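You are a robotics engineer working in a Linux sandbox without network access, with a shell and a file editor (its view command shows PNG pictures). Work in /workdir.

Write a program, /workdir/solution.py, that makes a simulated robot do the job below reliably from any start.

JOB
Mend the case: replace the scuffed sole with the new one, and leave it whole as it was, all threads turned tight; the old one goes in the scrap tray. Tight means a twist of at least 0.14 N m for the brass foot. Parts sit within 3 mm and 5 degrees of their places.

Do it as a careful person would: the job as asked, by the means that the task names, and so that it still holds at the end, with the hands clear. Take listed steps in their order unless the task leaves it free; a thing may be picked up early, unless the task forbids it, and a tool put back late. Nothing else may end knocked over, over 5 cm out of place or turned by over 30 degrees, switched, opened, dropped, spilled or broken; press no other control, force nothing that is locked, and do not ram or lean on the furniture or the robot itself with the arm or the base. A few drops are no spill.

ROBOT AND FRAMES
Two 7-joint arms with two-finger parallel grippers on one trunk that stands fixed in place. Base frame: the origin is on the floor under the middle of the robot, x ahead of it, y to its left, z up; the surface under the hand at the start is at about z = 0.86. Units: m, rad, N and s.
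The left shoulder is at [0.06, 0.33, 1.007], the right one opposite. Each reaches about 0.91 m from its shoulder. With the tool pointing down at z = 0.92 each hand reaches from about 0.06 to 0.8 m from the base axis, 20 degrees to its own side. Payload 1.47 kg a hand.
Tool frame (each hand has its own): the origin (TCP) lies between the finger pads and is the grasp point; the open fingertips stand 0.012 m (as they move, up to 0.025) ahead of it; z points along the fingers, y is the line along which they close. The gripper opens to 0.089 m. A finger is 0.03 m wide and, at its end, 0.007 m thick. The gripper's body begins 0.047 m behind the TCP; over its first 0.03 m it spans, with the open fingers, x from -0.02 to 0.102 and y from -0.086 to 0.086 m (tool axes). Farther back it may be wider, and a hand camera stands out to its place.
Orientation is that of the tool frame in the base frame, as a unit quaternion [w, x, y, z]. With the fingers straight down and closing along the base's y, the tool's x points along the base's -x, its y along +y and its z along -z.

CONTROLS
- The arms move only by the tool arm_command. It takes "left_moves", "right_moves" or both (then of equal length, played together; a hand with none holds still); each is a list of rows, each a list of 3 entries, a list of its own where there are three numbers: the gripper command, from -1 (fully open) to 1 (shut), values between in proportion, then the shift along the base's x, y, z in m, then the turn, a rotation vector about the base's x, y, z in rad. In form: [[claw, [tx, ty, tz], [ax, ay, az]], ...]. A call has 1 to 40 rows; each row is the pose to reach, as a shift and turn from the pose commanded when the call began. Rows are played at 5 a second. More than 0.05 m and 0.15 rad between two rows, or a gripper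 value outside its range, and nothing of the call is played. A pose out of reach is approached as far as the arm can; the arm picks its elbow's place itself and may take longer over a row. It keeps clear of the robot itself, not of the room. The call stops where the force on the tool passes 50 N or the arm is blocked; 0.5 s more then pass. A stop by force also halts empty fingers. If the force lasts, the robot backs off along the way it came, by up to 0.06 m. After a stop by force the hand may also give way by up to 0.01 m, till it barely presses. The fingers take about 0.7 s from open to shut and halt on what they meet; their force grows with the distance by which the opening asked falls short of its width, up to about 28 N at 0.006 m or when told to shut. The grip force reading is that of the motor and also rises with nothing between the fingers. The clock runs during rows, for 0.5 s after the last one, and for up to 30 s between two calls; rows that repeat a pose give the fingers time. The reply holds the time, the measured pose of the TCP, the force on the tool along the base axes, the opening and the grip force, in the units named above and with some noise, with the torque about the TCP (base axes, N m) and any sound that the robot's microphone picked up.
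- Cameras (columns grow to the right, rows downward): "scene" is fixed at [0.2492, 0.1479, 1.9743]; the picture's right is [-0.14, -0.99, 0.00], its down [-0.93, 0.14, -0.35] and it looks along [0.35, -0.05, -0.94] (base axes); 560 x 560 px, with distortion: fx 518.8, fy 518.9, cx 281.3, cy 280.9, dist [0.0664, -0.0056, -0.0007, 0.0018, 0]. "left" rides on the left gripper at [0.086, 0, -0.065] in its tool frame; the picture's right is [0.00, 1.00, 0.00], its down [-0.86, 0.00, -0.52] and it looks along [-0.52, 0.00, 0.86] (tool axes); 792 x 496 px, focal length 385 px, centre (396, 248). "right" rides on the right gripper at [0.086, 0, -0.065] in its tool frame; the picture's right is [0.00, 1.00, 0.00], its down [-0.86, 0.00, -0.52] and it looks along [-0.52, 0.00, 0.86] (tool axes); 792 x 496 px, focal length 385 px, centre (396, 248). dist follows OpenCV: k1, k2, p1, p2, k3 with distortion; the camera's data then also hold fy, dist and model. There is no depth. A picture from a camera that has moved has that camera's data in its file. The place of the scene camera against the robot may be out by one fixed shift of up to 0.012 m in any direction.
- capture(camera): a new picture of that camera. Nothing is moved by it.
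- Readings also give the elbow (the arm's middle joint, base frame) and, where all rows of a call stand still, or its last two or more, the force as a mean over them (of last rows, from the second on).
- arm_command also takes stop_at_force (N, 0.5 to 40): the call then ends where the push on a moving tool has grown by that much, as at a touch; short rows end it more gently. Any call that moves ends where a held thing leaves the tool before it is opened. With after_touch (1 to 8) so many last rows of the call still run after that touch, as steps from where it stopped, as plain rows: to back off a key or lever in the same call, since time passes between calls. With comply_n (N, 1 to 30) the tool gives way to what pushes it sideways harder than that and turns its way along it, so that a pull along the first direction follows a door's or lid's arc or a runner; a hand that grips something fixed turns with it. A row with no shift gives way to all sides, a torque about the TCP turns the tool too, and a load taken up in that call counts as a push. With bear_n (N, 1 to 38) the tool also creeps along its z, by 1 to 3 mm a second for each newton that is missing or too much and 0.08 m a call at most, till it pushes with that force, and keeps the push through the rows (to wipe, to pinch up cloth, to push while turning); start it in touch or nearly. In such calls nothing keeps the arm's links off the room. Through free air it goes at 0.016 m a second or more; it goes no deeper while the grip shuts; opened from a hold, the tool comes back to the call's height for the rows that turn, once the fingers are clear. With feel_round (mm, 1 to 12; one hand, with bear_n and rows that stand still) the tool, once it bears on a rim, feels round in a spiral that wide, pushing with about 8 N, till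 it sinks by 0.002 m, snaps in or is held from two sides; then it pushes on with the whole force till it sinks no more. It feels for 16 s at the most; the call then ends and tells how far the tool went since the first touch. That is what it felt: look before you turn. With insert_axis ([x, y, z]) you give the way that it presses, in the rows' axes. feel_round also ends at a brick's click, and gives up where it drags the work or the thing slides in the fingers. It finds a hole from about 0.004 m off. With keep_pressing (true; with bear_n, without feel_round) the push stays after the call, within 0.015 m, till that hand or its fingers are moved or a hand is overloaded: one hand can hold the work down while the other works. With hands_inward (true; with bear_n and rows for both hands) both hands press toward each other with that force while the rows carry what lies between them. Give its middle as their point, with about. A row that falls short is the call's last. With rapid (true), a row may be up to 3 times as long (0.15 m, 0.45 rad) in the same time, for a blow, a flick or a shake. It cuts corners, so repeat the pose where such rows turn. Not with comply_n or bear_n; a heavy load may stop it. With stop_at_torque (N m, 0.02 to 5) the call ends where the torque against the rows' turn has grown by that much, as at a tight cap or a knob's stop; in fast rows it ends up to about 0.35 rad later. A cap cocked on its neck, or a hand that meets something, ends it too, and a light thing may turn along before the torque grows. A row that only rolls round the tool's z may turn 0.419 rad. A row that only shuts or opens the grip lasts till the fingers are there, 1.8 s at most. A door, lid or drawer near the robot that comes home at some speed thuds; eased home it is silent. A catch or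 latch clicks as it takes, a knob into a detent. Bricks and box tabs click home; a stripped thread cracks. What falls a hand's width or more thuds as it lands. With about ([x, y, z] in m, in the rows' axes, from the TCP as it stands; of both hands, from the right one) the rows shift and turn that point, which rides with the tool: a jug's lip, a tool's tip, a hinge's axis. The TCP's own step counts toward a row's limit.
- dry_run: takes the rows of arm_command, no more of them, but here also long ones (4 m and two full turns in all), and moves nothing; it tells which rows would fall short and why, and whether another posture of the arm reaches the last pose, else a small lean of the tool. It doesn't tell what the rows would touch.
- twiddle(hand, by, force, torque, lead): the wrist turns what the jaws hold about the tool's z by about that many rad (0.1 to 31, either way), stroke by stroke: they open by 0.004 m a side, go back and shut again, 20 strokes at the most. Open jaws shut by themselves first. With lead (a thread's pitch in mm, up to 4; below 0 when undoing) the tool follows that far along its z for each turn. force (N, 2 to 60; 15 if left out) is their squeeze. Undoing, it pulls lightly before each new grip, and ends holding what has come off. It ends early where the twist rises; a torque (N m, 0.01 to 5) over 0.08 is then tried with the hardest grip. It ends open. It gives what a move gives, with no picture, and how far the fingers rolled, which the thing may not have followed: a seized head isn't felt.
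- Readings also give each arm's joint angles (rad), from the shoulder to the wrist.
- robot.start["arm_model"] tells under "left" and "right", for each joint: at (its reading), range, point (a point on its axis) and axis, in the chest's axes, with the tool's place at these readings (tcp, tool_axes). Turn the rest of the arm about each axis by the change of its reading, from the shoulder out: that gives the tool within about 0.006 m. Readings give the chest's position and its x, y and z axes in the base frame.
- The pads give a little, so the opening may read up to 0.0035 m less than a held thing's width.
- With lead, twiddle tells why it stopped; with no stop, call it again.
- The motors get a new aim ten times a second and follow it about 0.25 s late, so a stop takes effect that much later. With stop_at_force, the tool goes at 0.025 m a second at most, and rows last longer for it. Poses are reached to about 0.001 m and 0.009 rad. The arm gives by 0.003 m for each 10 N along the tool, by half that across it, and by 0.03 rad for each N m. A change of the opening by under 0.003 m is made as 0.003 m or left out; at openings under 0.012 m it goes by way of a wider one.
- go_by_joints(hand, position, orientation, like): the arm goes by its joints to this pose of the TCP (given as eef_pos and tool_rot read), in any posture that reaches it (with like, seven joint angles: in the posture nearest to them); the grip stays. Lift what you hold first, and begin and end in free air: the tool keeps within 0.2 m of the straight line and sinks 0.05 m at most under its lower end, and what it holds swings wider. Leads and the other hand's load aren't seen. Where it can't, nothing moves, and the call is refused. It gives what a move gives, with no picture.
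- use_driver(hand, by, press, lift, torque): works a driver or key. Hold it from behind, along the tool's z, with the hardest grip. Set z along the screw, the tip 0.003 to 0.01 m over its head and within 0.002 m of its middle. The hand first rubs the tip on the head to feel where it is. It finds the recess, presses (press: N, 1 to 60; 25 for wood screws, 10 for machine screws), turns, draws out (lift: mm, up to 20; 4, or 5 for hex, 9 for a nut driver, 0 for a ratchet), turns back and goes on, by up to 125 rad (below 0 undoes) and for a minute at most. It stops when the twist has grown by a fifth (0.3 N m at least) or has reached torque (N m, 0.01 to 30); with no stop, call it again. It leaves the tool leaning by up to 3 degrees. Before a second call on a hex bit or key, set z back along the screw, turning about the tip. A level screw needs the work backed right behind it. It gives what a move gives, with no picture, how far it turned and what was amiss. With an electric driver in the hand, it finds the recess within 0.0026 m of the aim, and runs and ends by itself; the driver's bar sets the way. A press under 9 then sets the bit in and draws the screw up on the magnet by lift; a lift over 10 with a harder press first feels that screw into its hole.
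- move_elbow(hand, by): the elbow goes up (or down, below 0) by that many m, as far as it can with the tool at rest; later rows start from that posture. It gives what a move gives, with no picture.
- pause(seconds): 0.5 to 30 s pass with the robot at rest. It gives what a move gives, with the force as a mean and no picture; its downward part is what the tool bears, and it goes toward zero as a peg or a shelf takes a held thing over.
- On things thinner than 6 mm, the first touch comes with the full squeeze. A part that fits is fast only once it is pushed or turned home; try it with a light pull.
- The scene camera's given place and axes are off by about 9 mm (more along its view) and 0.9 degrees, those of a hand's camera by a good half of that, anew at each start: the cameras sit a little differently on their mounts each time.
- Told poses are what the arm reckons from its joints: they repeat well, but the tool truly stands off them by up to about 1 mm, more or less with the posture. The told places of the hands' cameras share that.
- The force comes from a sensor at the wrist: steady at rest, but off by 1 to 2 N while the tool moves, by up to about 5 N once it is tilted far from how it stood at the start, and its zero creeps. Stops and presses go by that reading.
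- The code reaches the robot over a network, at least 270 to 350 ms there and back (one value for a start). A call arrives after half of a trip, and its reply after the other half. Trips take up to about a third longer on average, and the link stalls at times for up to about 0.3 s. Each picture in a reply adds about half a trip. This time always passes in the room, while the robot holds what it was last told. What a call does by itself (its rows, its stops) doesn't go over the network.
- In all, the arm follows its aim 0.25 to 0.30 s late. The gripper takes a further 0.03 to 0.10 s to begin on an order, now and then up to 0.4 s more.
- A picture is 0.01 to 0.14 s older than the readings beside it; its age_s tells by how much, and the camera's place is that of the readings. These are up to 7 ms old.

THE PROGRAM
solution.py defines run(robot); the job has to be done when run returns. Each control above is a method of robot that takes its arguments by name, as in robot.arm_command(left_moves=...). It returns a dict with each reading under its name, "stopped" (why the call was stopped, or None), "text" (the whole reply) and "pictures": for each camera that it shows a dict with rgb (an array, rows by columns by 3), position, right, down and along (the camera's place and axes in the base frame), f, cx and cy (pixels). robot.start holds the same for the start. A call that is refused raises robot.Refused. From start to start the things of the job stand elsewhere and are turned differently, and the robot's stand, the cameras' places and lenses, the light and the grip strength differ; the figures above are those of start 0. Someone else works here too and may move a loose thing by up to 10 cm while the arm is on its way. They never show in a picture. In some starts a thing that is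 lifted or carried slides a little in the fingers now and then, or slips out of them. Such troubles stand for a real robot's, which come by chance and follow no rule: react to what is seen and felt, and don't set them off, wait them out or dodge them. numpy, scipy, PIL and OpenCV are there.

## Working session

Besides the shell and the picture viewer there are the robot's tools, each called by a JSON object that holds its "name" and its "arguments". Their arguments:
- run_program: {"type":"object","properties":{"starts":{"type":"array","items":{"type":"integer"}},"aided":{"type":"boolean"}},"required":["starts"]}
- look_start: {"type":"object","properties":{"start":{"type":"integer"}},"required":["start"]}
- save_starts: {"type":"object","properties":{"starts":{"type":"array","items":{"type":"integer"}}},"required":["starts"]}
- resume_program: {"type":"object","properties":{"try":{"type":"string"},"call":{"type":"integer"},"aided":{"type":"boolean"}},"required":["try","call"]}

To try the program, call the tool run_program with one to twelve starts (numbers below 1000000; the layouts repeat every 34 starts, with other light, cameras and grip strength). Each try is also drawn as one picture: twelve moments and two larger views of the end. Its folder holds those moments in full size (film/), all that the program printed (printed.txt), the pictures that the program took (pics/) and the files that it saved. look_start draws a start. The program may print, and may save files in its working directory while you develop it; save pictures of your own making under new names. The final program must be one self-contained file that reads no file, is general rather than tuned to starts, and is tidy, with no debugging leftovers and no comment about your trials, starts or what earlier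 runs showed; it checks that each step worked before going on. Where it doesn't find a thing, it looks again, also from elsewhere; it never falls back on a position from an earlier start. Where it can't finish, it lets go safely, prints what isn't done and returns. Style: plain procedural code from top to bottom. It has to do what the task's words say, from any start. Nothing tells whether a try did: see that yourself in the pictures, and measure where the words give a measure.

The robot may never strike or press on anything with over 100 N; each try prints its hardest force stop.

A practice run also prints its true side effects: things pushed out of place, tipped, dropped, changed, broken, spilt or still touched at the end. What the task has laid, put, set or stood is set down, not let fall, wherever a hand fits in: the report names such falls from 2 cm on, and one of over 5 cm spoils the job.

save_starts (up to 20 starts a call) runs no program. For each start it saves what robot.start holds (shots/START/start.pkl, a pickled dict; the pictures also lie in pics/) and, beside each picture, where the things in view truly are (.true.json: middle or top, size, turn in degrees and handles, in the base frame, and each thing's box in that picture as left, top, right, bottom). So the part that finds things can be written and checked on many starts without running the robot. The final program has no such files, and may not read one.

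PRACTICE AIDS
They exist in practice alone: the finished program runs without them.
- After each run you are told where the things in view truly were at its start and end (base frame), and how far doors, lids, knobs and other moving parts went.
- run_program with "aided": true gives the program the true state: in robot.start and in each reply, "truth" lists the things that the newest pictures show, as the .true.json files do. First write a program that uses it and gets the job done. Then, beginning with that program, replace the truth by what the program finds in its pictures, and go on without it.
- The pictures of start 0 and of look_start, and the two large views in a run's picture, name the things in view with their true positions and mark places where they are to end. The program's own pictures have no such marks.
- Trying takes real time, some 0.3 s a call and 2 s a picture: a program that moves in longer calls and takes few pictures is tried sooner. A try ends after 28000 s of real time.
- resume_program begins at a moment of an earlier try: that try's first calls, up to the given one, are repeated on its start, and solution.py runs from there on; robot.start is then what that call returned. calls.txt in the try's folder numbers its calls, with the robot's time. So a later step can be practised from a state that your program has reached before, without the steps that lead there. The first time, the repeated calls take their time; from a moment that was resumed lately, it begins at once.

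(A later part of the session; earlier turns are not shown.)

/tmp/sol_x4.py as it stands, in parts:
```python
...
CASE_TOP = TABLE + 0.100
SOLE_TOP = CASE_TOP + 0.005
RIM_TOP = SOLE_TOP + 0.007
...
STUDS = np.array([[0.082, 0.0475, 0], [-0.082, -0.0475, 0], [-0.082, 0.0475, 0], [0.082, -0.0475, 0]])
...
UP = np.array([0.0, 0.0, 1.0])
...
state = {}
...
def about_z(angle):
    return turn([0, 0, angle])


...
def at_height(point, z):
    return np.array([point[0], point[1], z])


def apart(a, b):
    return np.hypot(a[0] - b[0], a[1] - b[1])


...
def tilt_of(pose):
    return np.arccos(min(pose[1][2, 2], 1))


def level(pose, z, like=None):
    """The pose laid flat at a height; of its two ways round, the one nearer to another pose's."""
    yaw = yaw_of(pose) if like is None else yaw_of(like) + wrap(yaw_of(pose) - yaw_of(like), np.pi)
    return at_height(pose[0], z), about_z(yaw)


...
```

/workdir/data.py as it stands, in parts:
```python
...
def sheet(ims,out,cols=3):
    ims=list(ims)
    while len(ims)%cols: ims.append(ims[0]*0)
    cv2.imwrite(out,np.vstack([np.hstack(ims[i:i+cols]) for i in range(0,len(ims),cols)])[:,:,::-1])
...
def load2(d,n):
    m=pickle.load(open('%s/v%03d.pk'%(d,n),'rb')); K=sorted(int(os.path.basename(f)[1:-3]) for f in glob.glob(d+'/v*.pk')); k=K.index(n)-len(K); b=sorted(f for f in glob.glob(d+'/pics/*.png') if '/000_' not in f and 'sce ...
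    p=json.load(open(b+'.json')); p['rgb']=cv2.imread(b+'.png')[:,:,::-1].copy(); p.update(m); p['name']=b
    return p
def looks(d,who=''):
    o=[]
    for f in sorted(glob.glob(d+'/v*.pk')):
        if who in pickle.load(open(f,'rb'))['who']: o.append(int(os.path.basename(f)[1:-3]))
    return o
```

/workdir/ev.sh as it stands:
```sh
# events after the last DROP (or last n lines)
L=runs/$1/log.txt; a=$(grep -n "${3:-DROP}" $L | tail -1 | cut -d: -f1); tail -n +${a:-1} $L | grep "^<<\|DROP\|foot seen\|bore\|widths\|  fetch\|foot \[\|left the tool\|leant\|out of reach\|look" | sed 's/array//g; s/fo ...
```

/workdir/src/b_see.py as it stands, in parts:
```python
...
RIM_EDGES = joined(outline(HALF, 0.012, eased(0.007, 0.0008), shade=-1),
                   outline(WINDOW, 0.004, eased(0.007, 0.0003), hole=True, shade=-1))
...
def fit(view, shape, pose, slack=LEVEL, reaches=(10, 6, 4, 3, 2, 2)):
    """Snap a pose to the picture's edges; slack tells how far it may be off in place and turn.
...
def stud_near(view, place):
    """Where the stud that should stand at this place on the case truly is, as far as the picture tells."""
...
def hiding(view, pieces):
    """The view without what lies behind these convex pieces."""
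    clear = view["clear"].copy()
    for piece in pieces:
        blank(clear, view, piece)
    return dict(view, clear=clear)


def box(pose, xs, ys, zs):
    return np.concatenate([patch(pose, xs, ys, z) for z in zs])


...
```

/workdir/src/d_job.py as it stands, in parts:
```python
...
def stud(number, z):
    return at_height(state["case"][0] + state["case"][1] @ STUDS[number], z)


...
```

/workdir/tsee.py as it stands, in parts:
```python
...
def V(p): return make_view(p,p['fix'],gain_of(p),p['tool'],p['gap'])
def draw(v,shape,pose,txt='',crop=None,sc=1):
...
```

```bash
cd /workdir; L=runs/025_start2053/log.txt; grep -n "left the tool\|leant" $L | cut -c1-200; grep -n "^>>" $L | tail -12; a=$(grep -n ">> start_foot" $L | tail -1 | cut -d: -f1); tail -n +$((a-12)) $L | sed 's/ j=[^ ]*//' | cut -c1-210 | head -60
```

```text
77:#59 t=117.8 l 16r [1.00 [-1.292e+02  1.427e+02 -1.000e-01] 0.0 0.1 -108.1] -> p=[ 331.2  383.1 1049.9] f=65.50 l=0.11 F=[-0.4, -0.3, 0.0] T=[0.04, -0.05, 0.0] gap=0.0000 gf=23 j=0.2,-0.7,-0.3,2.4,-
434:#331 t=659.5 l 13r [1.00 [ 0.  0. 35.] 0.0 0.0 0.0]{'_force': 9} -> p=[215.4 186.3 919.4] f=-89.68 l=0.16 F=[-0.4, 0.1, -0.3] T=[-0.02, -0.07, -0.01] gap=0.0000 gf=22 j=1.3,-1.1,-0.5,2.9,-0.5,1.3,
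570:#423 t=841.0 l 5r [1.00 [  0.    0.4 144.4] -0.1 0.0 0.0] -> p=[ 325.1  504.9 1049.2] f=22.26 l=0.11 F=[-0.7, -0.2, -0.4] T=[0.04, -0.11, 0.0] gap=0.0000 gf=23 j=0.7,-1.0,-0.8,2.3,-0.7,1.7,0.5 sto
442:>> slide_case
447:>> pick_rim
457:>> fit_over_studs
476:>> slide_case
481:>> pick_foot
503:>> start_foot
517:>> tighten
542:>> slide_case
547:>> pick_foot
569:>> start_foot
574:>> slide_case
579:>> pick_foot
#413 t=823.6 l 17r [0.01 [  0.    0.  -49.8] 0.0 0.0 0.0]{'_force': 4.0} -> p=[325.7 505.4 883.8] f=22.26 l=0.00 F=[-0.7, -0.2, 0.1] T=[0.03, -0.08, 0.0] gap=0.0440 gf=0 stopped in row 12 (left hand): the force
#414 t=824.9 l 2r [0.01 [0. 0. 2.] 0.0 0.0 0.0] -> p=[325.6 505.3 886.1] f=22.26 l=0.00 F=[-1.0, 0.0, -0.4] T=[0.0, -0.14, 0.0] gap=0.0440 gf=0  
#415 t=826.6 l 2r [1.00 [0. 0. 0.] 0.0 0.0 0.0] -> p=[325.6 505.3 886. ] f=22.26 l=0.00 F=[-1.2, 0.1, -0.4] T=[0.03, -0.15, 0.0] gap=0.0219 gf=28  
#416 t=828.1 l 2r [0.15 [0. 0. 0.] 0.0 0.0 0.0] -> p=[325.6 505.3 886. ] f=22.26 l=0.00 F=[-1.1, -0.1, -0.4] T=[0.01, -0.16, 0.0] gap=0.0381 gf=0  
#417 t=830.2 l 6r [0.15 [-0. -0.  0.] 0.0 0.0 -90.0] -> p=[325.8 504.8 885.3] f=-67.73 l=0.00 F=[-1.0, 0.2, -0.4] T=[-0.02, -0.14, 0.0] gap=0.0381 gf=0  
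#418 t=831.6 l 2r [1.00 [0. 0. 0.] 0.0 0.0 0.0] -> p=[325.9 504.9 885.4] f=-67.57 l=0.00 F=[-0.8, 0.3, -0.1] T=[-0.04, -0.14, -0.01] gap=0.0219 gf=28  
     widths 0.0219 0.0219
#419 t=833.1 l 2r [0.15 [0. 0. 0.] 0.0 0.0 0.0] -> p=[325.8 504.9 885.4] f=-67.57 l=0.00 F=[-1.0, 0.2, -0.2] T=[-0.01, -0.14, -0.01] gap=0.0381 gf=0  
#420 t=835.2 l 6r [0.15 [-0.  0.  0.] -0.0 0.0 90.0] -> p=[325.5 504.5 885.3] f=22.49 l=0.16 F=[-0.7, 0.4, 0.0] T=[-0.05, -0.09, -0.01] gap=0.0381 gf=0  
#421 t=836.9 l 2r [1.00 [0. 0. 0.] 0.0 0.0 0.0] -> p=[325.5 504.6 885.2] f=22.37 l=0.16 F=[-0.6, 0.6, -0.1] T=[-0.07, -0.08, 0.0] gap=0.0219 gf=28  
     widths 0.0219 0.0219
#422 t=839.4 l 8r [1.00 [ 0.  0. 20.] 0.0 0.0 0.0]{'_force': 9} -> p=[325.7 505.4 905.8] f=22.37 l=0.16 F=[-0.9, 0.0, -0.8] T=[0.01, -0.12, -0.02] gap=0.0219 gf=28  
>> start_foot
#423 t=841.0 l 5r [1.00 [  0.    0.4 144.4] -0.1 0.0 0.0] -> p=[ 325.1  504.9 1049.2] f=22.26 l=0.11 F=[-0.7, -0.2, -0.4] T=[0.04, -0.11, 0.0] gap=0.0000 gf=23 stopped in row 5 (left hand): the held thing left 
#424 t=842.5 l 3r [1.00 [ 0.  0. 20.] 0.0 0.0 0.0] -> p=[ 325.1  505.3 1069.1] f=22.37 l=0.11 F=[-0.9, 0.2, -0.6] T=[-0.01, -0.13, -0.01] gap=0.0000 gf=23  
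#425 t=844.2 l 2r [0.19 [0. 0. 0.] 0.0 0.0 0.0] -> p=[ 325.1  505.4 1069. ] f=22.37 l=0.11 F=[-1.0, 0.1, -0.4] T=[-0.01, -0.14, 0.0] gap=0.0360 gf=0  
#426 t=845.9 l 4r [0.19 [-0.   0.1 40. ] 0.0 0.0 0.0] -> p=[ 325.6  505.3 1109.1] f=22.37 l=0.11 F=[-0.7, 0.0, -0.5] T=[0.0, -0.1, 0.0] gap=0.0360 gf=0  
>> slide_case
#427 t=847.9 l 5r [-1.00 [ 130.7 -290.3  -19.1] 0.1 -0.0 -22.4] -> p=[ 455.4  214.4 1089.9] f=-0.23 l=0.16 F=[-0.8, 0.3, 0.1] T=[-0.04, -0.12, -0.01] gap=0.0887 gf=0  
#428 look left look<find<find_case
     find case (array([456. , 215.3, 965.1]), np.float64(89.92), 0) 0.97
     case [456.  215.1 960. ] 89.85
>> pick_foot
#429 t=850.9 l 6r [-0.35 [-130.7  290.5  -40. ] -0.0 0.0 33.6] -> p=[ 324.8  505.8 1050.1] f=33.72 l=0.16 F=[-0.2, 0.4, -0.1] T=[-0.05, -0.04, -0.01] gap=0.0600 gf=0  
#430 look left look<find_foot<pick_foot
     foot seen [336.8 481.8 860. ]
#431 t=852.9 l 2r [0.01 [ 11.8 -23.6  -0. ] 0.0 -0.0 -11.0] -> p=[ 336.9  481.5 1050. ] f=22.73 l=0.26 F=[-0.6, 0.1, -0.3] T=[-0.01, -0.08, 0.0] gap=0.0440 gf=0  
#432 t=854.3 l 3r [0.01 [-0.000e+00  1.000e-01 -1.175e+02] 0.0 -0.0 -0.0] -> p=[336.5 482.  932.5] f=22.37 l=0.11 F=[-0.7, 0.1, -0.6] T=[0.0, -0.1, -0.01] gap=0.0440 gf=0  
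#433 look left look<pick_foot<g
     foot [333.9 480.  860. ] [-2.6 -2.   0. ] 0.7
     bore 0.21
#434 t=856.6 l 3r [0.01 [ -2.9  -1.9 -10. ] 0.0 0.0 0.0] -> p=[333.4 480.3 922.8] f=22.26 l=0.16 F=[-0.8, -0.1, -0.4] T=[0.03, -0.11, 0.0] gap=0.0440 gf=0  
#435 t=859.8 l 17r [0.01 [  0.    0.  -49.8] 0.0 0.0 0.0]{'_force': 4.0} -> p=[333.9 479.8 883.9] f=22.26 l=0.16 F=[-0.9, -0.1, 0.1] T=[0.03, -0.14, -0.01] gap=0.0440 gf=0 stopped in row 12 (left hand): the for
#436 t=861.1 l 2r [0.01 [0. 0. 2.] 0.0 0.0 0.0] -> p=[334.  480.  885.7] f=22.26 l=0.16 F=[-0.6, -0.2, -0.1] T=[0.04, -0.08, -0.02] gap=0.0440 gf=0  
#437 t=862.8 l 2r [1.00 [0. 0. 0.] 0.0 0.0 0.0] -> p=[333.9 480.  885.6] f=22.26 l=0.16 F=[-0.7, 0.0, -0.2] T=[0.04, -0.08, -0.02] gap=0.0236 gf=29  
#438 t=864.3 l 2r [0.15 [0. 0. 0.] 0.0 0.0 0.0] -> p=[333.9 480.  885.6] f=22.26 l=0.16 F=[-0.6, -0.2, -0.2] T=[0.04, -0.08, -0.02] gap=0.0376 gf=0  
#439 t=866.4 l 6r [0.15 [-0.  0.  0.] 0.2 -0.1 -90.0] -> p=[334.3 479.9 885.7] f=-67.41 l=0.46 F=[-0.8, -0.2, -0.2] T=[0.05, -0.12, -0.02] gap=0.0376 gf=0  
#440 t=867.8 l 2r [1.00 [0. 0. 0.] 0.0 0.0 0.0] -> p=[334.2 480.  885.7] f=-67.41 l=0.47 F=[-0.5, -0.3, -0.1] T=[0.08, -0.05, -0.02] gap=0.0213 gf=28  
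     widths 0.0236 0.0213
#441 t=869.3 l 2r [0.15 [0. 0. 0.] 0.0 0.0 0.0] -> p=[334.2 480.  885.7] f=-67.41 l=0.47 F=[-0.6, -0.3, -0.1] T=[0.06, -0.08, -0.01] gap=0.0384 gf=0  
#442 t=870.8 l 3r [0.15 [-0.  0.  0.] -0.1 0.1 30.0] -> p=[334.  479.5 885.9] f=-37.45 l=0.41 F=[-0.6, 0.1, -0.4] T=[-0.01, -0.09, 0.0] gap=0.0384 gf=0  
#443 t=872.3 l 2r [1.00 [0. 0. 0.] 0.0 0.0 0.0] -> p=[333.6 479.4 886.2] f=-37.56 l=0.26 F=[-0.7, -0.1, -0.4] T=[0.0, -0.09, 0.0] gap=0.0236 gf=28  
     widths 0.0213 0.0236
#444 t=873.7 l 2r [0.15 [0. 0. 0.] 0.0 0.0 0.0] -> p=[333.6 479.4 886.2] f=-37.56 l=0.26 F=[-0.6, 0.1, -0.5] T=[0.0, -0.09, 0.0] gap=0.0384 gf=0  
#445 t=875.8 l 6r [0.15 [-0.  0.  0.] -0.4 0.1 90.0] -> p=[333.6 479.8 886. ] f=52.62 l=0.41 F=[-0.2, 0.0, -0.3] T=[0.01, -0.03, -0.01] gap=0.0384 gf=0  
#446 t=877.3 l 2r [1.00 [0. 0. 0.] 0.0 0.0 0.0] -> p=[333.4 479.8 886. ] f=52.46 l=0.41 F=[-0.5, 0.2, -0.1] T=[0.0, -0.07, -0.01] gap=0.0240 gf=28  
     widths 0.0236 0.024
#447 t=878.8 l 2r [0.15 [0. 0. 0.] 0.0 0.0 0.0] -> p=[333.4 479.8 886. ] f=52.46 l=0.41 F=[-0.5, 0.1, -0.2] T=[-0.01, -0.07, -0.01] gap=0.0376 gf=0  
#448 t=881.3 l 8r [0.15 [-0.  0.  0.] 0.8 -0.3 -150.0] -> p=[333.7 479.3 886.2] f=-97.87 l=0.65 F=[-0.6, -0.7, -0.6] T=[0.11, -0.08, -0.01] gap=0.0376 gf=0  
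#449 t=882.8 l 2r [1.00 [0. 0. 0.] 0.0 0.0 0.0] -> p=[333.7 479.8 885.8] f=-97.70 l=0.57 F=[-0.3, 0.3, -0.3] T=[-0.02, -0.06, -0.01] gap=0.0236 gf=28  
     widths 0.024 0.0236
#450 t=884.3 l 2r [0.15 [0. 0. 0.] 0.0 0.0 0.0] -> p=[333.7 479.8 885.7] f=-97.70 l=0.57 F=[-0.4, 0.2, -0.5] T=[-0.02, -0.04, 0.0] gap=0.0384 gf=0  
#451 t=886.4 l 6r [0.15 [-0.  0.  0.] -0.7 0.2 90.0] -> p=[333.9 479.9 886.1] f=-7.22 l=0.34 F=[-0.6, -0.2, -0.4] T=[0.04, -0.08, -0.02] gap=0.0384 gf=0  
#452 t=888.1 l 2r [1.00 [0. 0. 0.] 0.0 0.0 0.0] -> p=[333.9 479.8 886.1] f=-7.45 l=0.46 F=[-0.6, -0.2, -0.4] T=[0.03, -0.1, -0.01] gap=0.0240 gf=28  
     widths 0.0236 0.024
#453 t=889.6 l 2r [0.15 [0. 0. 0.] 0.0 0.0 0.0] -> p=[333.9 479.8 886.1] f=-7.45 l=0.46 F=[-0.7, -0.2, -0.6] T=[0.04, -0.09, -0.01] gap=0.0376 gf=0  
#454 t=891.0 l 3r [0.15 [-0.  0.  0.] -0.2 0.0 30.0] -> p=[334.  480.1 886. ] f=22.60 l=0.72 F=[-0.6, 0.1, -0.3] T=[-0.01, -0.08, 0.0] gap=0.0376 gf=0  
#455 t=892.5 l 2r [1.00 [0. 0. 0.] 0.0 0.0 0.0] -> p=[334.  480.1 885.9] f=22.49 l=0.72 F=[-0.6, 0.1, -0.2] T=[0.03, -0.08, -0.01] gap=0.0236 gf=28  
     widths 0.024 0.0236
#456 t=894.0 l 2r [0.15 [0. 0. 0.] 0.0 0.0 0.0] -> p=[334.  480.1 885.9] f=22.49 l=0.72 F=[-0.5, -0.1, -0.2] T=[0.03, -0.06, -0.01] gap=0.0384 gf=0  
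```

```bash
cd /workdir && L=runs/025_start2068/log.txt; grep -n "left the tool\|leant" $L | cut -c1-200; a=$(grep -n ">> start_foot" $L | head -1 | cut -d: -f1); tail -n +$a $L | grep -v "^#[0-9]* t=" | grep ">>\|short\|stud\|turned" | cut -c1-80 | tr '\n' '|' | sed 's/  */ /g' | cut -c1-5000
```

```text
168:#131 t=289.4 l 10r [1.00 [ 0.  0. 25.] 0.0 0.0 0.0]{'_force': 9} -> p=[4.2970e+02 4.0000e-01 1.0308e+03] f=114.65 l=0.41 F=[-0.3, 0.6, -0.5] T=[-0.1, -0.04, 0.0] gap=0.0000 gf=22 j=0.5,0.1,0.2,1.8
739:#552 t=1191.1 l 8r [1.00 [ 0.  0. 20.] 0.0 0.0 0.0]{'_force': 9} -> p=[375.4 470.9 905.5] f=22.26 l=0.00 F=[1.7, -0.1, 0.3] T=[-0.01, 0.24, -0.02] gap=0.0000 gf=23 j=-0.1,-0.4,-0.3,2.6,-0.1,0.9,0.
765:#572 t=1224.8 l 5r [1.00 [ 1.000e-01 -1.000e-01  1.447e+02] -0.1 -0.1 0.0] -> p=[ 371.8  478.1 1050.1] f=22.49 l=0.16 F=[1.7, -0.2, 0.6] T=[0.0, 0.26, -0.04] gap=0.0000 gf=23 j=-0.2,-0.5,-0.2,2.2,
>> start_foot| over stud [0.07 0.14] 0.63 0.48| stud [ 0.25 -2.13] 0.78 1.0| over stud [-0.54 -0.06] 0.9 0.43| stud [ 1.22 -0.26] 0.92 1.0| short -0.0018000000000000238 [-0.01 -0.05]|>> tighten| turned 5.490681041285236| turned 10.989362063903902| turned 16.49450515129223| turned 18.890050961769347|>> slide_case|>> pick_foot|>> fetch_foot|>> start_foot| over stud [-0.12 -0.36] 0.95 0.53| stud [-0.04 -1.73] 0.82 1.0| over stud [-0.49 -0.22] 0.79 0.5| stud [ 0.73 -0.35] 1.0 1.0| short -0.0020000000000000018 [ 0.31 -0.12]|>> tighten| turned 5.460859015803009| turned 10.779225264286165| turned 16.11241494902306| turned 18.86846753183523|>> slide_case|>> pick_foot|>> start_foot| over stud [-0.34 0.73] 0.89 0.42| stud [ 0.17 -2.21] 0.82 1.0| over stud [-0.46 0.33] 0.88 0.45| stud [ 1.08 -0.54] 1.0 1.0| short -0.001000000000000112 [ 0.06 -0.18]|>> tighten| turned 5.511913702014803| turned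 11.017628114251558| turned 16.517707452067203| turned 19.012996931653124|>> slide_case|>> pick_foot|>> start_foot|>> slide_case|>> pick_foot|>> tip_foot|>> start_foot| over stud [ 0.4 -1.68] 0.48 0.44| stud [-0.22 -1.93] 0.8 1.0| over stud [ 1.05 -0.87] 0.4 0.51|>> slide_case|>> pick_foot|>> start_foot| over stud [ 0.09 -0.62] 0.58 0.44| stud [-0.23 -1.93] 0.82 1.0| over stud [0.94 0.34] 0.4 0.51|>> slide_case|>> pick_foot|>> start_foot| over stud [ 0.38 -0.87] 0.52 0.44| stud [-0.21 -1.99] 0.82 1.0| over stud [1.33 0.07] 0.4 0.51|>> slide_case|>> pick_foot|>> start_foot| over stud [ 0.41 -0.24] 0.65 0.44| stud [-0.21 -1.95] 0.8 1.0| over stud [1.37 0.21] 0.41 0.51|>> slide_case|>> pick_foot|>> start_foot| over stud [ 0.62 -0.73] 0.67 0.44| stud [-0.17 -1.9 ] 0.82 1.0| over stud [1.39 0.03] 0.4 0.51|
```

```bash
cd /workdir && cat lk.py | head -30; L=runs/025_start2053/log.txt; a=$(grep -n ">> pick_foot" $L | tail -1 | cut -d: -f1); tail -n +$a $L | grep -v "^#[0-9]* t=" | sed 's/look left look<//; s/<pick_foot.*//' | cut -c1-100 | tr '\n' '|' | sed 's/  */ /g' | cut -c1-4500; echo; grep -n "look left look<start_foot" runs/025_start2068/log.txt | tail -2
```

```text
# python lk.py run n n n ... : sheet of looks
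from data import *
import sys
d='runs/'+sys.argv[1]; ims=[]
for a in sys.argv[2:]:
    if ':' in a: r,a=a.split(':'); d='runs/'+r
    im=cv2.resize(load2(d,int(a))['rgb'],None,fx=.66,fy=.66,interpolation=cv2.INTER_AREA); cv2.putText(im,d[9:]+' '+a,(4,16),0,0.55,(255,255,0),2); ims.append(im)
sheet(ims,'pics/a.png',3)
>> pick_foot|#430 find_foot| foot seen [336.8 481.8 860. ]|#433 pick_foot<g| foot [333.9 480. 860. ] [-2.6 -2. 0. ] 0.7| bore 0.21| widths 0.0236 0.0213| widths 0.0213 0.0236| widths 0.0236 0.024| widths 0.024 0.0236| widths 0.0236 0.024| widths 0.024 0.0236| widths 0.0236 0.0213| widths 0.0213 0.0236| widths 0.0236 0.024| widths 0.024 0.0236| widths 0.0236 0.024| widths 0.024 0.0236| widths 0.0236 0.0213| widths 0.0213 0.0236|#484 find_foot| foot seen [334.6 480.8 860. ]|#487 pick_foot<g| foot [331.6 480.1 860. ] [-3.4 -2.3 0. ] 0.77| bore 0.21| widths 0.0236 0.0213| widths 0.0213 0.0236| widths 0.0236 0.024| widths 0.024 0.0236| widths 0.0236 0.024| widths 0.024 0.0236| widths 0.0236 0.0213| widths 0.0213 0.0236| widths 0.0236 0.024| widths 0.024 0.0236| widths 0.0236 0.024| widths 0.024 0.0236| widths 0.0236 0.0213| widths 0.0213 0.0236|#538 find_foot| foot seen [332.5 481.6 860. ]|#541 pick_foot<g| foot [329.3 480. 860. ] [-2.7 -1.7 0. ] 0.75| bore 0.25| widths 0.0236 0.0213| widths 0.0213 0.0236| widths 0.0236 0.024| widths 0.024 0.0236| widths 0.0236 0.024| widths 0.024 0.0236| widths 0.0236 0.0213| widths 0.0213 0.0236| widths 0.0236 0.024| widths 0.024 0.0231| widths 0.0231 0.024| widths 0.024 0.0236| widths 0.0236 0.0213| widths 0.0213 0.0236|#592 find_foot| foot seen [330. 480.9 860. ]|#595 pick_foot<g| foot [327.3 480.2 860. ] [-3.2 -2.2 0. ] 0.73| bore 0.25| widths 0.0236 0.0216| widths 0.0216 0.0236| widths 0.0236 0.024| widths 0.024 0.0231| widths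 0.0231 0.024| widths 0.024 0.0236| widths 0.0236 0.0213| widths 0.0213 0.0236| widths 0.0236 0.024| widths 0.024 0.0236| widths 0.0236 0.024| widths 0.024 0.0236| widths 0.0236 0.0213| widths 0.0213 0.0236|#646 find_foot| foot seen|#648 find_foot| foot seen|#650 find_foot| foot seen|#652 find_foot| foot seen|#654 find_foot| foot seen|#656 find_foot| foot seen|#658 find_foot| foot seen|#660 find_foot| foot seen|#662 find_foot| foot seen|#664 find_foot| foot seen|#666 find_foot| foot seen|#668 find_foot| foot seen|

1051:#783 look left look<start_foot<g
1055:#785 look left look<start_foot<g
```

```bash
cd /workdir && python lk.py 025_start2053 430 433 487 025_start2068:783 785 && echo ok
```

```text
ok
```

View /workdir/pics/a.png

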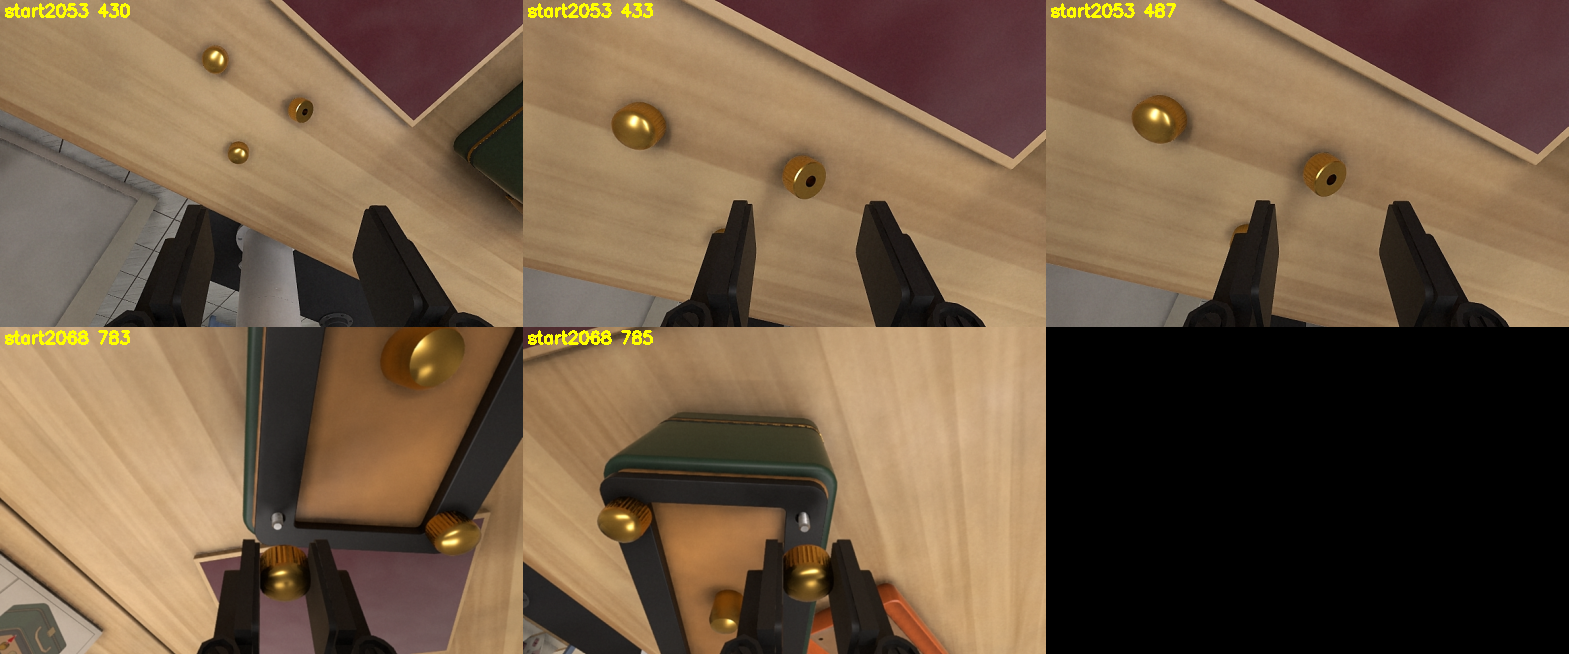

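```bash
cd /workdir && cat > margins.py <<'E'
import sys,glob,re,collections
import numpy as np
S=collections.defaultdict(list)
for pat in sys.argv[1:]:
  for d in sorted(glob.glob('runs/%s_*'%pat)):
    who='';n=''
    try: L=open(d+'/log.txt').read().split('\n')
    except: continue
    for l in L:
        m=re.match(r'#(\d+) look \w+ look<(\S+)',l)
        if m: n,who=m.group(1),m.group(2).split('<')[0]; continue
        t=l.split(); tag=d[5:].replace('start','')+':'+n
        if not l.startswith('    ') or not t: continue
        if t[:2]==['over','stud']: S['over stud '+who].append((float(t[-2]),tag))
        elif t[0]=='stud': S['stud'].append((float(t[-2])*float(t[-1]),tag))
        elif t[:2]==['in','hand']: S['in hand '+who].append((float(t[-1]),tag))
        elif t[:2]==['case','under']: S['case under'].append((float(t[-2]),tag))
        elif t[0]=='close': S['close '+t[1]].append((float(t[-1]),tag))
        elif t[0]=='find': S['find '+t[1]].append((float(t[-1]),tag))
        elif t[0]=='foot' and t[1]!='seen': S['foot'].append((float(t[-1]),tag))
        elif t[0]=='bore': S['bore(neg)'].append((-float(t[-1]),tag))
for k,v in sorted(S.items()):
    v.sort(); a=np.array([x for x,_ in v])
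    seen=set(); low=[]
    for x,t in v:
        r=t.split(':')[0]
        if r not in seen and len(low)<4: seen.add(r); low.append('%.2f %s'%(x,t))
    print('%-24s n=%d p10=%.2f med=%.2f low: %s'%(k,len(a),np.percentile(a,10),np.median(a),', '.join(low)))
E
python margins.py 025 012 017
```

```text
bore(neg)                n=110 p10=-0.50 med=-0.25 low: -1.00 012_8:435, -1.00 017_17:170, -0.67 025_2068:609, -0.62 012_0:421
case under               n=48 p10=0.90 med=0.97 low: 0.85 025_2065:296, 0.89 012_10:304, 0.89 012_2:291, 0.90 012_3:273
close new                n=26 p10=0.88 med=0.94 low: 0.83 012_1:259, 0.87 012_8:331, 0.88 012_10:272, 0.88 025_2066:310
close old                n=52 p10=0.36 med=0.92 low: 0.31 012_11:281, 0.75 012_22:221, 0.79 025_2067:236, 0.81 025_2061:215
close rim                n=62 p10=0.82 med=0.94 low: 0.78 017_23:194, 0.79 025_2060:187, 0.79 025_2065:182, 0.80 012_15:192
find case                n=483 p10=0.91 med=0.94 low: 0.83 025_2057:555, 0.83 025_2060:522, 0.83 025_2061:299, 0.84 012_2:280
find new                 n=49 p10=0.86 med=0.94 low: 0.77 012_8:348, 0.83 025_2060:286, 0.85 012_5:276, 0.85 025_2063:293
find old                 n=64 p10=0.94 med=0.99 low: 0.61 012_11:230, 0.93 012_22:239, 0.93 025_2053:294, 0.94 012_1:230
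find rim                 n=50 p10=0.89 med=0.97 low: 0.69 025_2057:312, 0.79 025_2060:330, 0.84 012_1:300, 0.88 025_2053:358
find tray                n=53 p10=0.66 med=0.71 low: 0.43 012_0:250, 0.64 012_3:232, 0.66 012_22:216, 0.66 025_2057:245
foot                     n=110 p10=0.88 med=1.00 low: 0.14 012_1:307, 0.19 025_2068:423, 0.48 017_17:203, 0.70 025_2053:433
in hand fit_over_studs   n=132 p10=0.82 med=0.91 low: 0.64 025_2068:363, 0.77 012_8:363, 0.78 012_15:504, 0.78 012_3:299
in hand put_down         n=74 p10=0.87 med=0.97 low: 0.72 025_2049:191, 0.80 025_2057:203, 0.81 025_2066:203, 0.81 025_2068:254
over stud start_foot     n=178 p10=0.67 med=0.89 low: 0.40 025_2068:661, 0.50 012_3:328, 0.57 025_2065:329, 0.64 012_0:482
over stud unscrew        n=142 p10=0.74 med=0.87 low: 0.44 012_8:32, 0.53 025_2065:108, 0.62 012_10:69, 0.70 017_29:32
stud                     n=173 p10=0.73 med=0.88 low: 0.45 012_3:328, 0.50 025_2063:431, 0.52 025_2065:375, 0.68 012_8:577
```

```bash
cd /workdir && grep -A1 "^#2[0-9][0-9] look right look<find" runs/012_start0/log.txt | cut -c1-150 | tail -12; cat tsee.py | head -40; cat data.py | sed -n 1,60p
```

```text
#250 look right look<find<scrap_old_sole
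     find tray (array([ 622.9, -272.8,  854.4]), np.float64(78.42)) 0.43
--
#252 look right look<find<scrap_old_sole
     find old sole (array([302.8, -58.4, 869.7]), np.float64(90.0)) 1.0
--
#271 look right look<find<scrap_old_sole
     find tray (array([ 606.7, -278.9,  867.7]), np.float64(78.14)) 0.89
--
#273 look right look<find<scrap_old_sole
     find old sole (array([ 622.5, -271.9,  872.3]), np.float64(78.57)) 0.95
from data import *
exec(open('src/a_head.py').read()+open('src/b_see.py').read()+open('src/c_move.py').read()+open('src/d_job.py').read())
def note(*a): print(*a)
_G={}
def gain_of(p):
    if 'gain' in p.get('state',{}): return p['state']['gain'][p['hand']]
    d=p['name'].split('/pics')[0]
    if (d,p['hand']) not in _G:
        q=load2(d,looks(d,'survey')[p['hand']=='right']); _G[d,p['hand']]=WOOD/colour_at(make_view(q,np.zeros(6),np.ones(3),q['tool'],q['gap']),NEAR_TABLE)
    return _G[d,p['hand']]
def V(p): return make_view(p,p['fix'],gain_of(p),p['tool'],p['gap'])
def draw(v,shape,pose,txt='',crop=None,sc=1):
    im=np.clip(v['rgb'],0,255).astype(np.uint8); 
    m=cv2.morphologyEx(v['clear'],cv2.MORPH_GRADIENT,np.ones((2,2))); im[m>0]=(255,0,255)
    im=cv2.resize(im,None,fx=sc,fy=sc)
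    if pose is not None:
        pts,n,off,found,ins=edges_near(v,shape,pose,3)
        for q,o,f,s in zip(project(v,pts),off,found,ins):
            if s: cv2.circle(im,tuple(int(round((x+.5)*sc-.5)) for x in q),1,(0,255,0) if f and abs(o)<1.3 else (255,0,0),-1)
    cv2.putText(im,txt,(4,16),0,0.55,(255,255,0),1); return im
if __name__=='__main__':
    import time
    out=[]
    for d in D:
        row=[]
        for n,shape,z,name in ((10,RIM,SOLE_TOP,'guard rim'),(26,RIM,SOLE_TOP,'guard rim'),(35,SOLE,CASE_TOP,'scuffed sole'),(41,PANEL,CASE_TOP,'scuffed sole'),(42,PANEL,CASE_TOP,'scuffed sole'),(43,SOLE,BOARD_TOP,'new sole'),(49,SOLE,BOARD_TOP,'new sole'),(40,SOLE,TABLE,'scuffed sole'),(34,RIM,TABLE,'guard rim')):
            p=load(d,n); v=V(p); c,a=truth(p if n not in(41,42) else load(d,35),name)[0]
            t=time.time()
            g=guesses(v,shape,at_height(c+[.02,.01,0],z),0.1,np.radians(np.arange(0,180,3)),0.002)
            f=max((fit(v,shape,x) for x in g),key=lambda f:f[1]*f[2]); t=time.time()-t
            row.append('%d:%5.1f %5.1f %5.1f %.2f/%.2f'%(n,*(1000*(f[0][0]-c)[:2]),np.degrees(wrap(heading(f[0][1][:,0])-a,np.pi)),f[1],f[2]))
            if d==D[1]: out.append(cv2.resize(draw(v,shape,f[0],row[-1]),None,fx=.8,fy=.8,interpolation=cv2.INTER_AREA))
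        print(' | '.join(row),'%.2f'%t)
    sheet(out,'pics/a.png')
import pickle,glob,numpy as np,cv2,os
from scipy.spatial.transform import Rotation as Rot
import cal
def getfix(d):
    f=d+'/fix2.pk'
    if not os.path.exists(f):
        pics=[pickle.load(open(x,'rb')) for x in sorted(glob.glob(d+'/*cal_left.pkl'))]
        t=pics[0]['truth']; F=np.array([x['centre'] for x in t if x['name']=='brass foot']); c=F.mean(0)
        e=(F[1]-F[0]+F[3]-F[2]); a=np.arctan2(e[1],e[0])
        fix,_=cal.calibrate(pics,c,a,verbose=False); pickle.dump(fix,open(f,'wb'))
    return pickle.load(open(f,'rb'))
def load(d,n):
    f=glob.glob('%s/%02d_*.pkl'%(d,n))[0]; p=pickle.load(open(f,'rb'))
    p['hand']='left' if 'left' in f else 'right'
    p['fix']=getfix(d) if p['hand']=='left' else np.zeros(6); p['name']=f
    return p
D=sorted(glob.glob('runs/008*'))
def truth(p,name):
    t=[x for x in p['truth'] if x['name']==name and 'centre' in x]
    return [(np.array(x['centre']),np.radians(x['yaw'])) for x in t]
def sheet(ims,out,cols=3):
    ims=list(ims)
    while len(ims)%cols: ims.append(ims[0]*0)
    cv2.imwrite(out,np.vstack([np.hstack(ims[i:i+cols]) for i in range(0,len(ims),cols)])[:,:,::-1])
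import json
def load2(d,n):
    m=pickle.load(open('%s/v%03d.pk'%(d,n),'rb')); K=sorted(int(os.path.basename(f)[1:-3]) for f in glob.glob(d+'/v*.pk')); k=K.index(n)-len(K); b=sorted(f for f in glob.glob(d+'/pics/*.png') if '/000_' not in f and 'scene' not in f)[k][:-4]
    p=json.load(open(b+'.json')); p['rgb']=cv2.imread(b+'.png')[:,:,::-1].copy(); p.update(m); p['name']=b
    return p
def looks(d,who=''):
    o=[]
    for f in sorted(glob.glob(d+'/v*.pk')):
        if who in pickle.load(open(f,'rb'))['who']: o.append(int(os.path.basename(f)[1:-3]))
    return o
```

```bash
cd /workdir && cat > t17.py <<'E'
from tsee import *
import sys
def note(*a): pass
rng=np.random.default_rng(0)
T=[];F=[]
for d in sorted(glob.glob('runs/025_*')):
    for n in looks(d,'unscrew')+looks(d,'start_foot'):
        p=load2(d,n); v=V(p); state.clear(); state.update(p['state'])
        if 'start_foot' in p['who']: v=hiding(v,[box(v['tool'],(-0.012,0.012),(-0.012,0.012),(0.009,0.028))])
        v2=hiding(v,[box((stud(k,RIM_TOP),np.eye(3)),(-0.011,0.011),(-0.011,0.011),(0,0.015)) for k in state['capped']])
        def sc(v,off):
            c=level(state['case'],SOLE_TOP); c=(c[0]+off,c[1])
            pose,a,b=fit(v,RIM_EDGES,c,(0.001,0.001,1e-5,1e-4,1e-4,0.01),(8,6,4,3,2))
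            return a if apart(pose[0],c[0])<0.004 else 0
        T.append((sc(v,0),sc(v2,0),d[9:],n))
        for k in range(2):
            off=about_z(rng.uniform(0,7))[:,0]*rng.uniform(0.015,0.1); F.append((sc(v,off),sc(v2,off)))
T.sort(); print([(round(a,2),round(b,2),c,n) for a,b,c,n in T[:14]])
F=np.array(F); print('false',np.percentile(F,[50,90,95,99],axis=0).round(2).T.tolist())
E
python t17.py
```

```text
[(np.float64(0.4), np.float64(0.42), 'start2068', 661), (np.float64(0.4), np.float64(0.42), 'start2068', 723), (np.float64(0.4), np.float64(0.41), 'start2068', 692), (np.float64(0.4), np.float64(0.42), 'start2068', 785), (np.float64(0.41), np.float64(0.42), 'start2068', 754), (np.float64(0.48), np.float64(0.5), 'start2068', 659), (np.float64(0.52), np.float64(0.54), 'start2068', 721), (np.float64(0.53), np.float64(0.52), 'start2065', 108), (np.float64(0.57), np.float64(0.57), 'start2065', 329), (np.float64(0.58), np.float64(0.62), 'start2068', 690), (np.float64(0.63), np.float64(0.7), 'start2065', 471), (np.float64(0.63), np.float64(0.63), 'start2068', 392), (np.float64(0.65), np.float64(0.68), 'start2068', 752), (np.float64(0.67), np.float64(0.7), 'start2061', 504)]
false [[0.08, 0.32, 0.43, 0.62], [0.07, 0.33, 0.45, 0.67]]
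```

```bash
cd /workdir && cat > t18.py <<'E'
from tsee import *
def note(*a): pass
out=[]
for d,n in (('025_start2068',785),('025_start2065',108),('025_start2068',659),('025_start2065',329)):
    p=load2('runs/'+d,n); v=V(p); state.clear(); state.update(p['state'])
    pose,a,b=fit(v,RIM_EDGES,level(state['case'],SOLE_TOP),(0.001,0.001,1e-5,1e-4,1e-4,0.01),(8,6,4,3,2))
    out.append(draw(v,RIM_EDGES,pose,'%s %d %.2f'%(d,n,a)))
sheet(out,'pics/a.png',2)
E
python t18.py
```

```text
(no output)
```

View /workdir/pics/a.png

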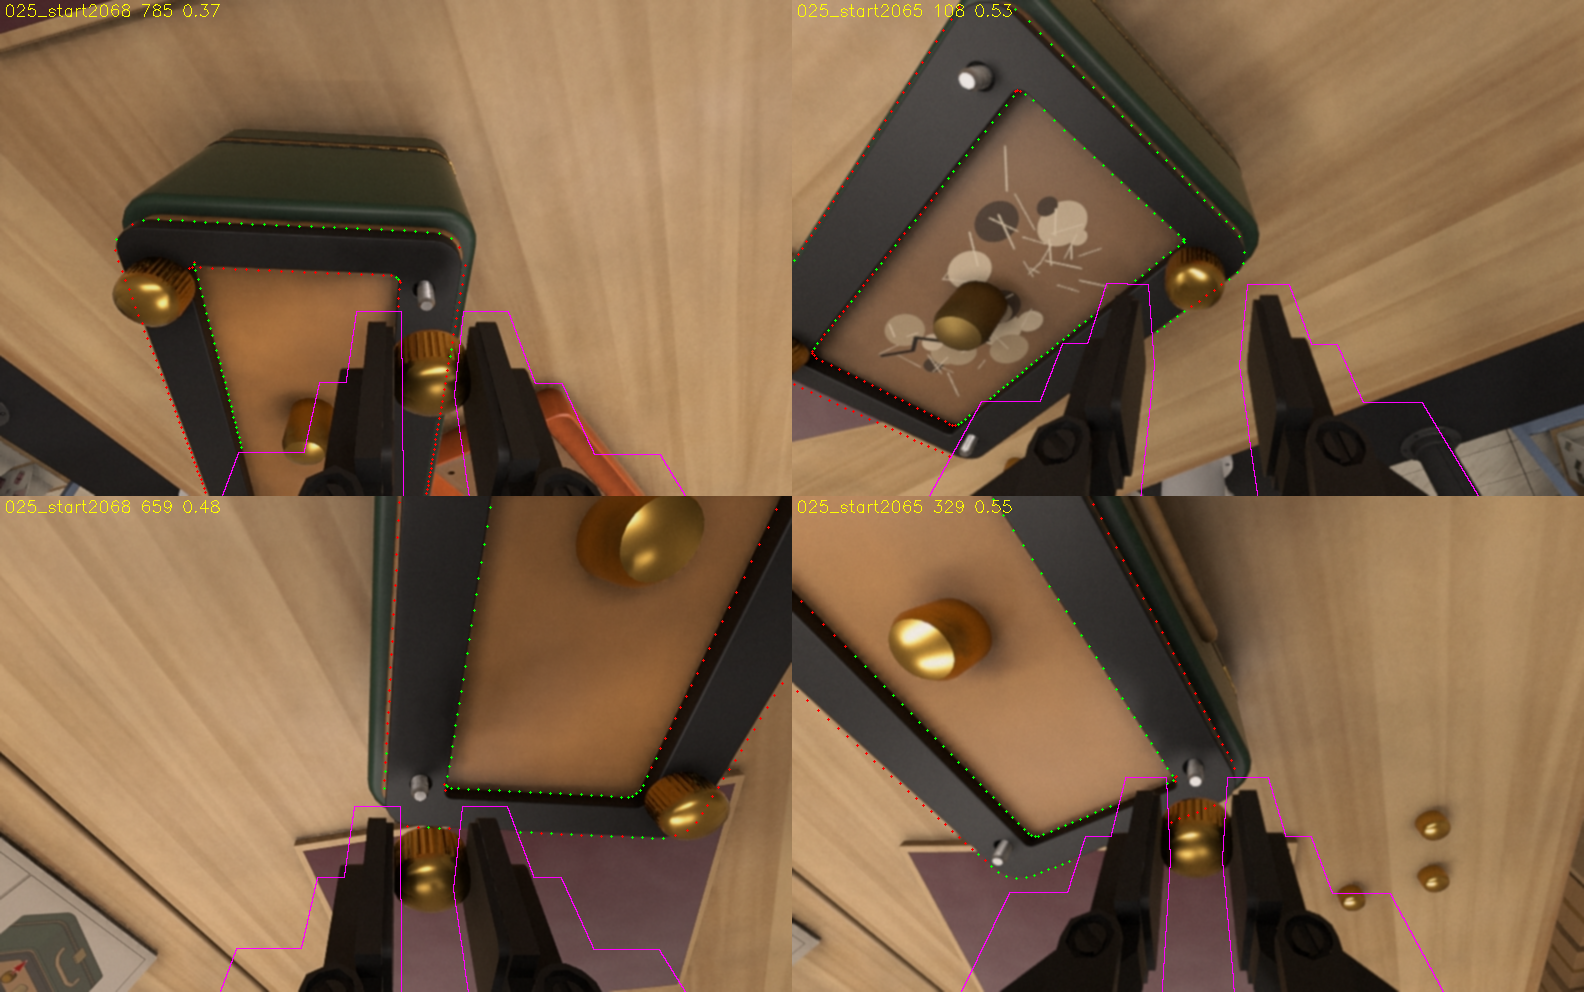

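```bash
cd /workdir && cat > t17.py <<'E'
from tsee import *
import sys
def note(*a): pass
rng=np.random.default_rng(0)
T=[];F=[]
for d in sorted(glob.glob('runs/025_*')):
    for n in looks(d,'unscrew')+looks(d,'start_foot'):
        p=load2(d,n); v=V(p); state.clear(); state.update(p['state'])
        if 'start_foot' in p['who']: v=hiding(v,[box(v['tool'],(-0.012,0.012),(-0.012,0.012),(0.009,0.028))])
        def sc(v,off):
            c=level(state['case'],SOLE_TOP); c=(c[0]+off,c[1])
            pose,a,b=fit(v,RIM_EDGES,c,(0.001,0.001,1e-5,1e-4,1e-4,0.01),(8,6,4,3,2))
            p2,a2,b=fit(v,RIM_EDGES,c,(0.001,0.001,0.001,0.01,0.01,0.01),(8,6,4,3,2))
            return (a if apart(pose[0],c[0])<0.004 else 0), (a2 if apart(p2[0],c[0])<0.004 else 0), (p2[0][2]-c[0][2])*1000, np.degrees(tilt_of(p2))
        T.append((*sc(v,0),d[14:],n))
        for k in range(2):
            off=about_z(rng.uniform(0,7))[:,0]*rng.uniform(0.015,0.1); F.append(sc(v,off)[:2])
T.sort(); print([(*np.round(t[:4],2).tolist(),*t[4:]) for t in T[:12]])
T.sort(key=lambda t:t[1]); print([(*np.round(t[:4],2).tolist(),*t[4:]) for t in T[:6]])
F=np.array(F); print('false',np.percentile(F,[50,90,95,99],axis=0).round(2).T.tolist())
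import collections
for r in sorted({t[4] for t in T}): print(r, np.round(np.mean([t[2] for t in T if t[4]==r]),2), np.round(np.mean([t[3] for t in T if t[4]==r]),2), end=' | ')
E
python t17.py; grep -h correction runs/025_*/log.txt | tr -d '\n' | sed 's/  */ /g' | cut -c1-100
```

```text
[(0.4, 0.82, -1.37, 0.41, '2068', 723), (0.4, 0.86, -1.36, 0.46, '2068', 661), (0.4, 0.84, -1.14, 0.36, '2068', 692), (0.4, 0.89, -1.44, 0.35, '2068', 785), (0.41, 0.81, -1.35, 0.36, '2068', 754), (0.48, 0.94, -1.11, 0.26, '2068', 659), (0.52, 0.94, -0.96, 0.2, '2068', 721), (0.53, 0.71, 0.1, 0.55, '2065', 108), (0.57, 0.78, -0.4, 0.33, '2065', 329), (0.58, 0.95, -0.82, 0.21, '2068', 690), (0.63, 0.87, -0.63, 0.26, '2065', 471), (0.63, 0.84, -0.47, 0.31, '2068', 392)]
[(0.53, 0.71, 0.1, 0.55, '2065', 108), (0.73, 0.73, 0.11, 0.07, '2057', 46), (0.76, 0.76, -0.25, 0.38, '2061', 46), (0.57, 0.78, -0.4, 0.33, '2065', 329), (0.78, 0.81, 0.62, 0.28, '2053', 146), (0.41, 0.81, -1.35, 0.36, '2068', 754)]
false [[0.08, 0.32, 0.43, 0.62], [0.09, 0.38, 0.48, 0.62]]
2049 0.23 0.17 | 2053 0.23 0.27 | 2057 0.13 0.17 | 2059 -0.34 0.13 | 2060 -0.13 0.16 | 2061 -0.15 0.23 | 2063 0.08 0.18 | 2064 -0.05 0.14 | 2065 -0.31 0.28 | 2066 0.3 0.17 | 2067 -0.02 0.15 | 2068 -0.72 0.24 |  correction [ 0.00111118 -0.00178881 -0.00284787 -0.00291606 -0.00664212 -0.0009665 ] correction Non
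```

```bash
cd /workdir && grep -n "correction None" runs/025_*/log.txt runs/020_*/log.txt runs/017_*/log.txt; cat > t19.py <<'E'
from tsee import *
import sys
N=[]
def note(*a): N.append(a)
R=[]
for d in sorted(glob.glob('runs/025_*')):
    ns=looks(d,'start_foot'); res=[]
    for n in ns:
        p=load2(d,n); v=V(p); state.clear(); state.update(p['state'])
        v=hiding(v,[box(v['tool'],(-0.012,0.012),(-0.012,0.012),(0.009,0.028))])
        k=min(range(4),key=lambda k:apart(stud(k,0),v['tool'][0])); c=level(state['case'],SOLE_TOP); o=[]
        for slack,keep in (((0.001,0.001,1e-5,1e-4,1e-4,0.01),0),((0.001,0.001,0.001,0.01,0.01,0.01),0),((0.001,0.001,0.001,0.01,0.01,0.01),1)):
            pose,a,b=fit(v,RIM_EDGES,c,slack,(8,6,4,3,2))
            place=pose[0]+pose[1]@STUDS[k]-UP*0.005
            if not keep: place=at_height(place,CASE_TOP)
            f=stud_near(v,place); o.append((f[:2]*1000,N[-1][2]*N[-1][3],apart(f,place)*1000))
        res.append((n,o))
    for (n,a),(m,b) in zip(res,res[1:]):
        if m-n==2: R.append([[np.linalg.norm(a[i][0]-b[i][0]),np.linalg.norm((a[i][0]+b[i][0])/2-(a[0][0]+b[0][0])/2),min(a[i][1],b[i][1]),max(a[i][2],b[i][2])] for i in range(3)])
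R=np.array(R)
for i in range(3): print(i,'pairdiff',np.percentile(R[:,i,0],[50,90,100]).round(2),'meanshift',np.percentile(R[:,i,1],[50,90,100]).round(2),'score',np.percentile(R[:,i,2],[0,5,50]).round(2),'off',np.percentile(R[:,i,3],[50,90,100]).round(2))
E
python t19.py; grep -h "short" runs/025_*/log.txt | awk '{printf "%.1f ", $2*1000}'
```

```text
runs/025_start2049/log.txt:293:     correction None
stud [-0.71  0.54] 0.88 1.0
0.4 -0.6 -1.4 -1.6 -1.0 -1.1 0.0 0.9 -1.5 0.6 -1.0 4.2 4.1 4.1 -0.9 -1.1 -1.1 -1.4 -0.2 0.2 -1.6 -1.8 -1.5 -1.3 0.0 5.6 6.6 5.5 26.7 -0.4 -1.1 -1.1 -1.7 -1.4 -0.2 13.3 13.5 14.0 17.0 14.0 0.1 -1.0 -1.0 -1.5 1.4 0.2 1.8 1.5 -1.9 -2.2 2.1 0.2 4.5 20.4 3.2 -0.5 -1.3 -1.3 -1.1 -1.1 -0.5 -1.2 -2.1 2.2 -1.2 -1.9 0.8 1.3 -1.3 -1.6 -1.4 -1.7 0.1 -0.7 -1.4 -1.4 -1.7 -1.2 -1.2 -1.7 -1.8 -2.0 -1.0 Traceback (most recent call last):
  File "/workdir/t19.py", line 16, in <module>
    f=stud_near(v,place); o.append((f[:2]*1000,N[-1][2]*N[-1][3],apart(f,place)*1000))
                                               ~^^^^
IndexError: list index out of range
```

```bash
cd /workdir && sed -i 's/^def note(\*a): N.append(a)/import tsee; tsee.note=lambda *a: N.append(a)/' t19.py && python t19.py; for r in runs/025_*; do echo -n "${r:14}: "; grep -h "^>> fit_over\|^>> start_foot\|short" $r/log.txt | awk '/^>>/{printf "%s ", substr($2,1,1); next} {printf "%.1f ", $2*1000}'; echo; done
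```

```text
0 pairdiff [1.98 3.28 3.76] meanshift [0. 0. 0.] score [0.5 0.6 0.8] off [1.68 1.94 2.22]
1 pairdiff [2.16 3.14 3.56] meanshift [0.11 0.61 1.41] score [0.32 0.57 0.8 ] off [1.69 2.15 2.75]
2 pairdiff [1.86 2.76 3.79] meanshift [0.17 0.44 1.06] score [0.5  0.59 0.82] off [1.62 2.02 2.14]
2049: f 0.4 f -0.6 s -1.4 s -1.6 s -1.0 s -1.1 
2053: f 0.0 f 0.9 s -1.5 s 
2057: f 0.6 f f -1.0 s 4.2 4.1 4.1 -0.9 s -1.1 s -1.1 s -1.4 
2059: f -0.2 f 0.2 s -1.6 s -1.8 s -1.5 s -1.3 
2060: f 0.0 f 5.6 6.6 5.5 26.7 -0.4 s -1.1 s -1.1 s -1.7 s -1.4 
2061: f -0.2 f 13.3 13.5 14.0 17.0 14.0 0.1 s -1.0 s -1.0 s -1.5 s 1.4 
2063: f 0.2 f 1.8 s 1.5 s -1.9 s -2.2 s 2.1 
2064: f 0.2 f 4.5 20.4 3.2 -0.5 s -1.3 s -1.3 s -1.1 s -1.1 
2065: f -0.5 f -1.2 s -2.1 s 2.2 s -1.2 s -1.9 
2066: f f 0.8 f 1.3 s -1.3 s -1.6 s -1.4 s -1.7 
2067: f 0.1 f -0.7 s -1.4 s -1.4 s -1.7 s -1.2 
2068: f -1.2 f -1.7 s -1.8 s -2.0 s -1.0 s s s s s s 
```

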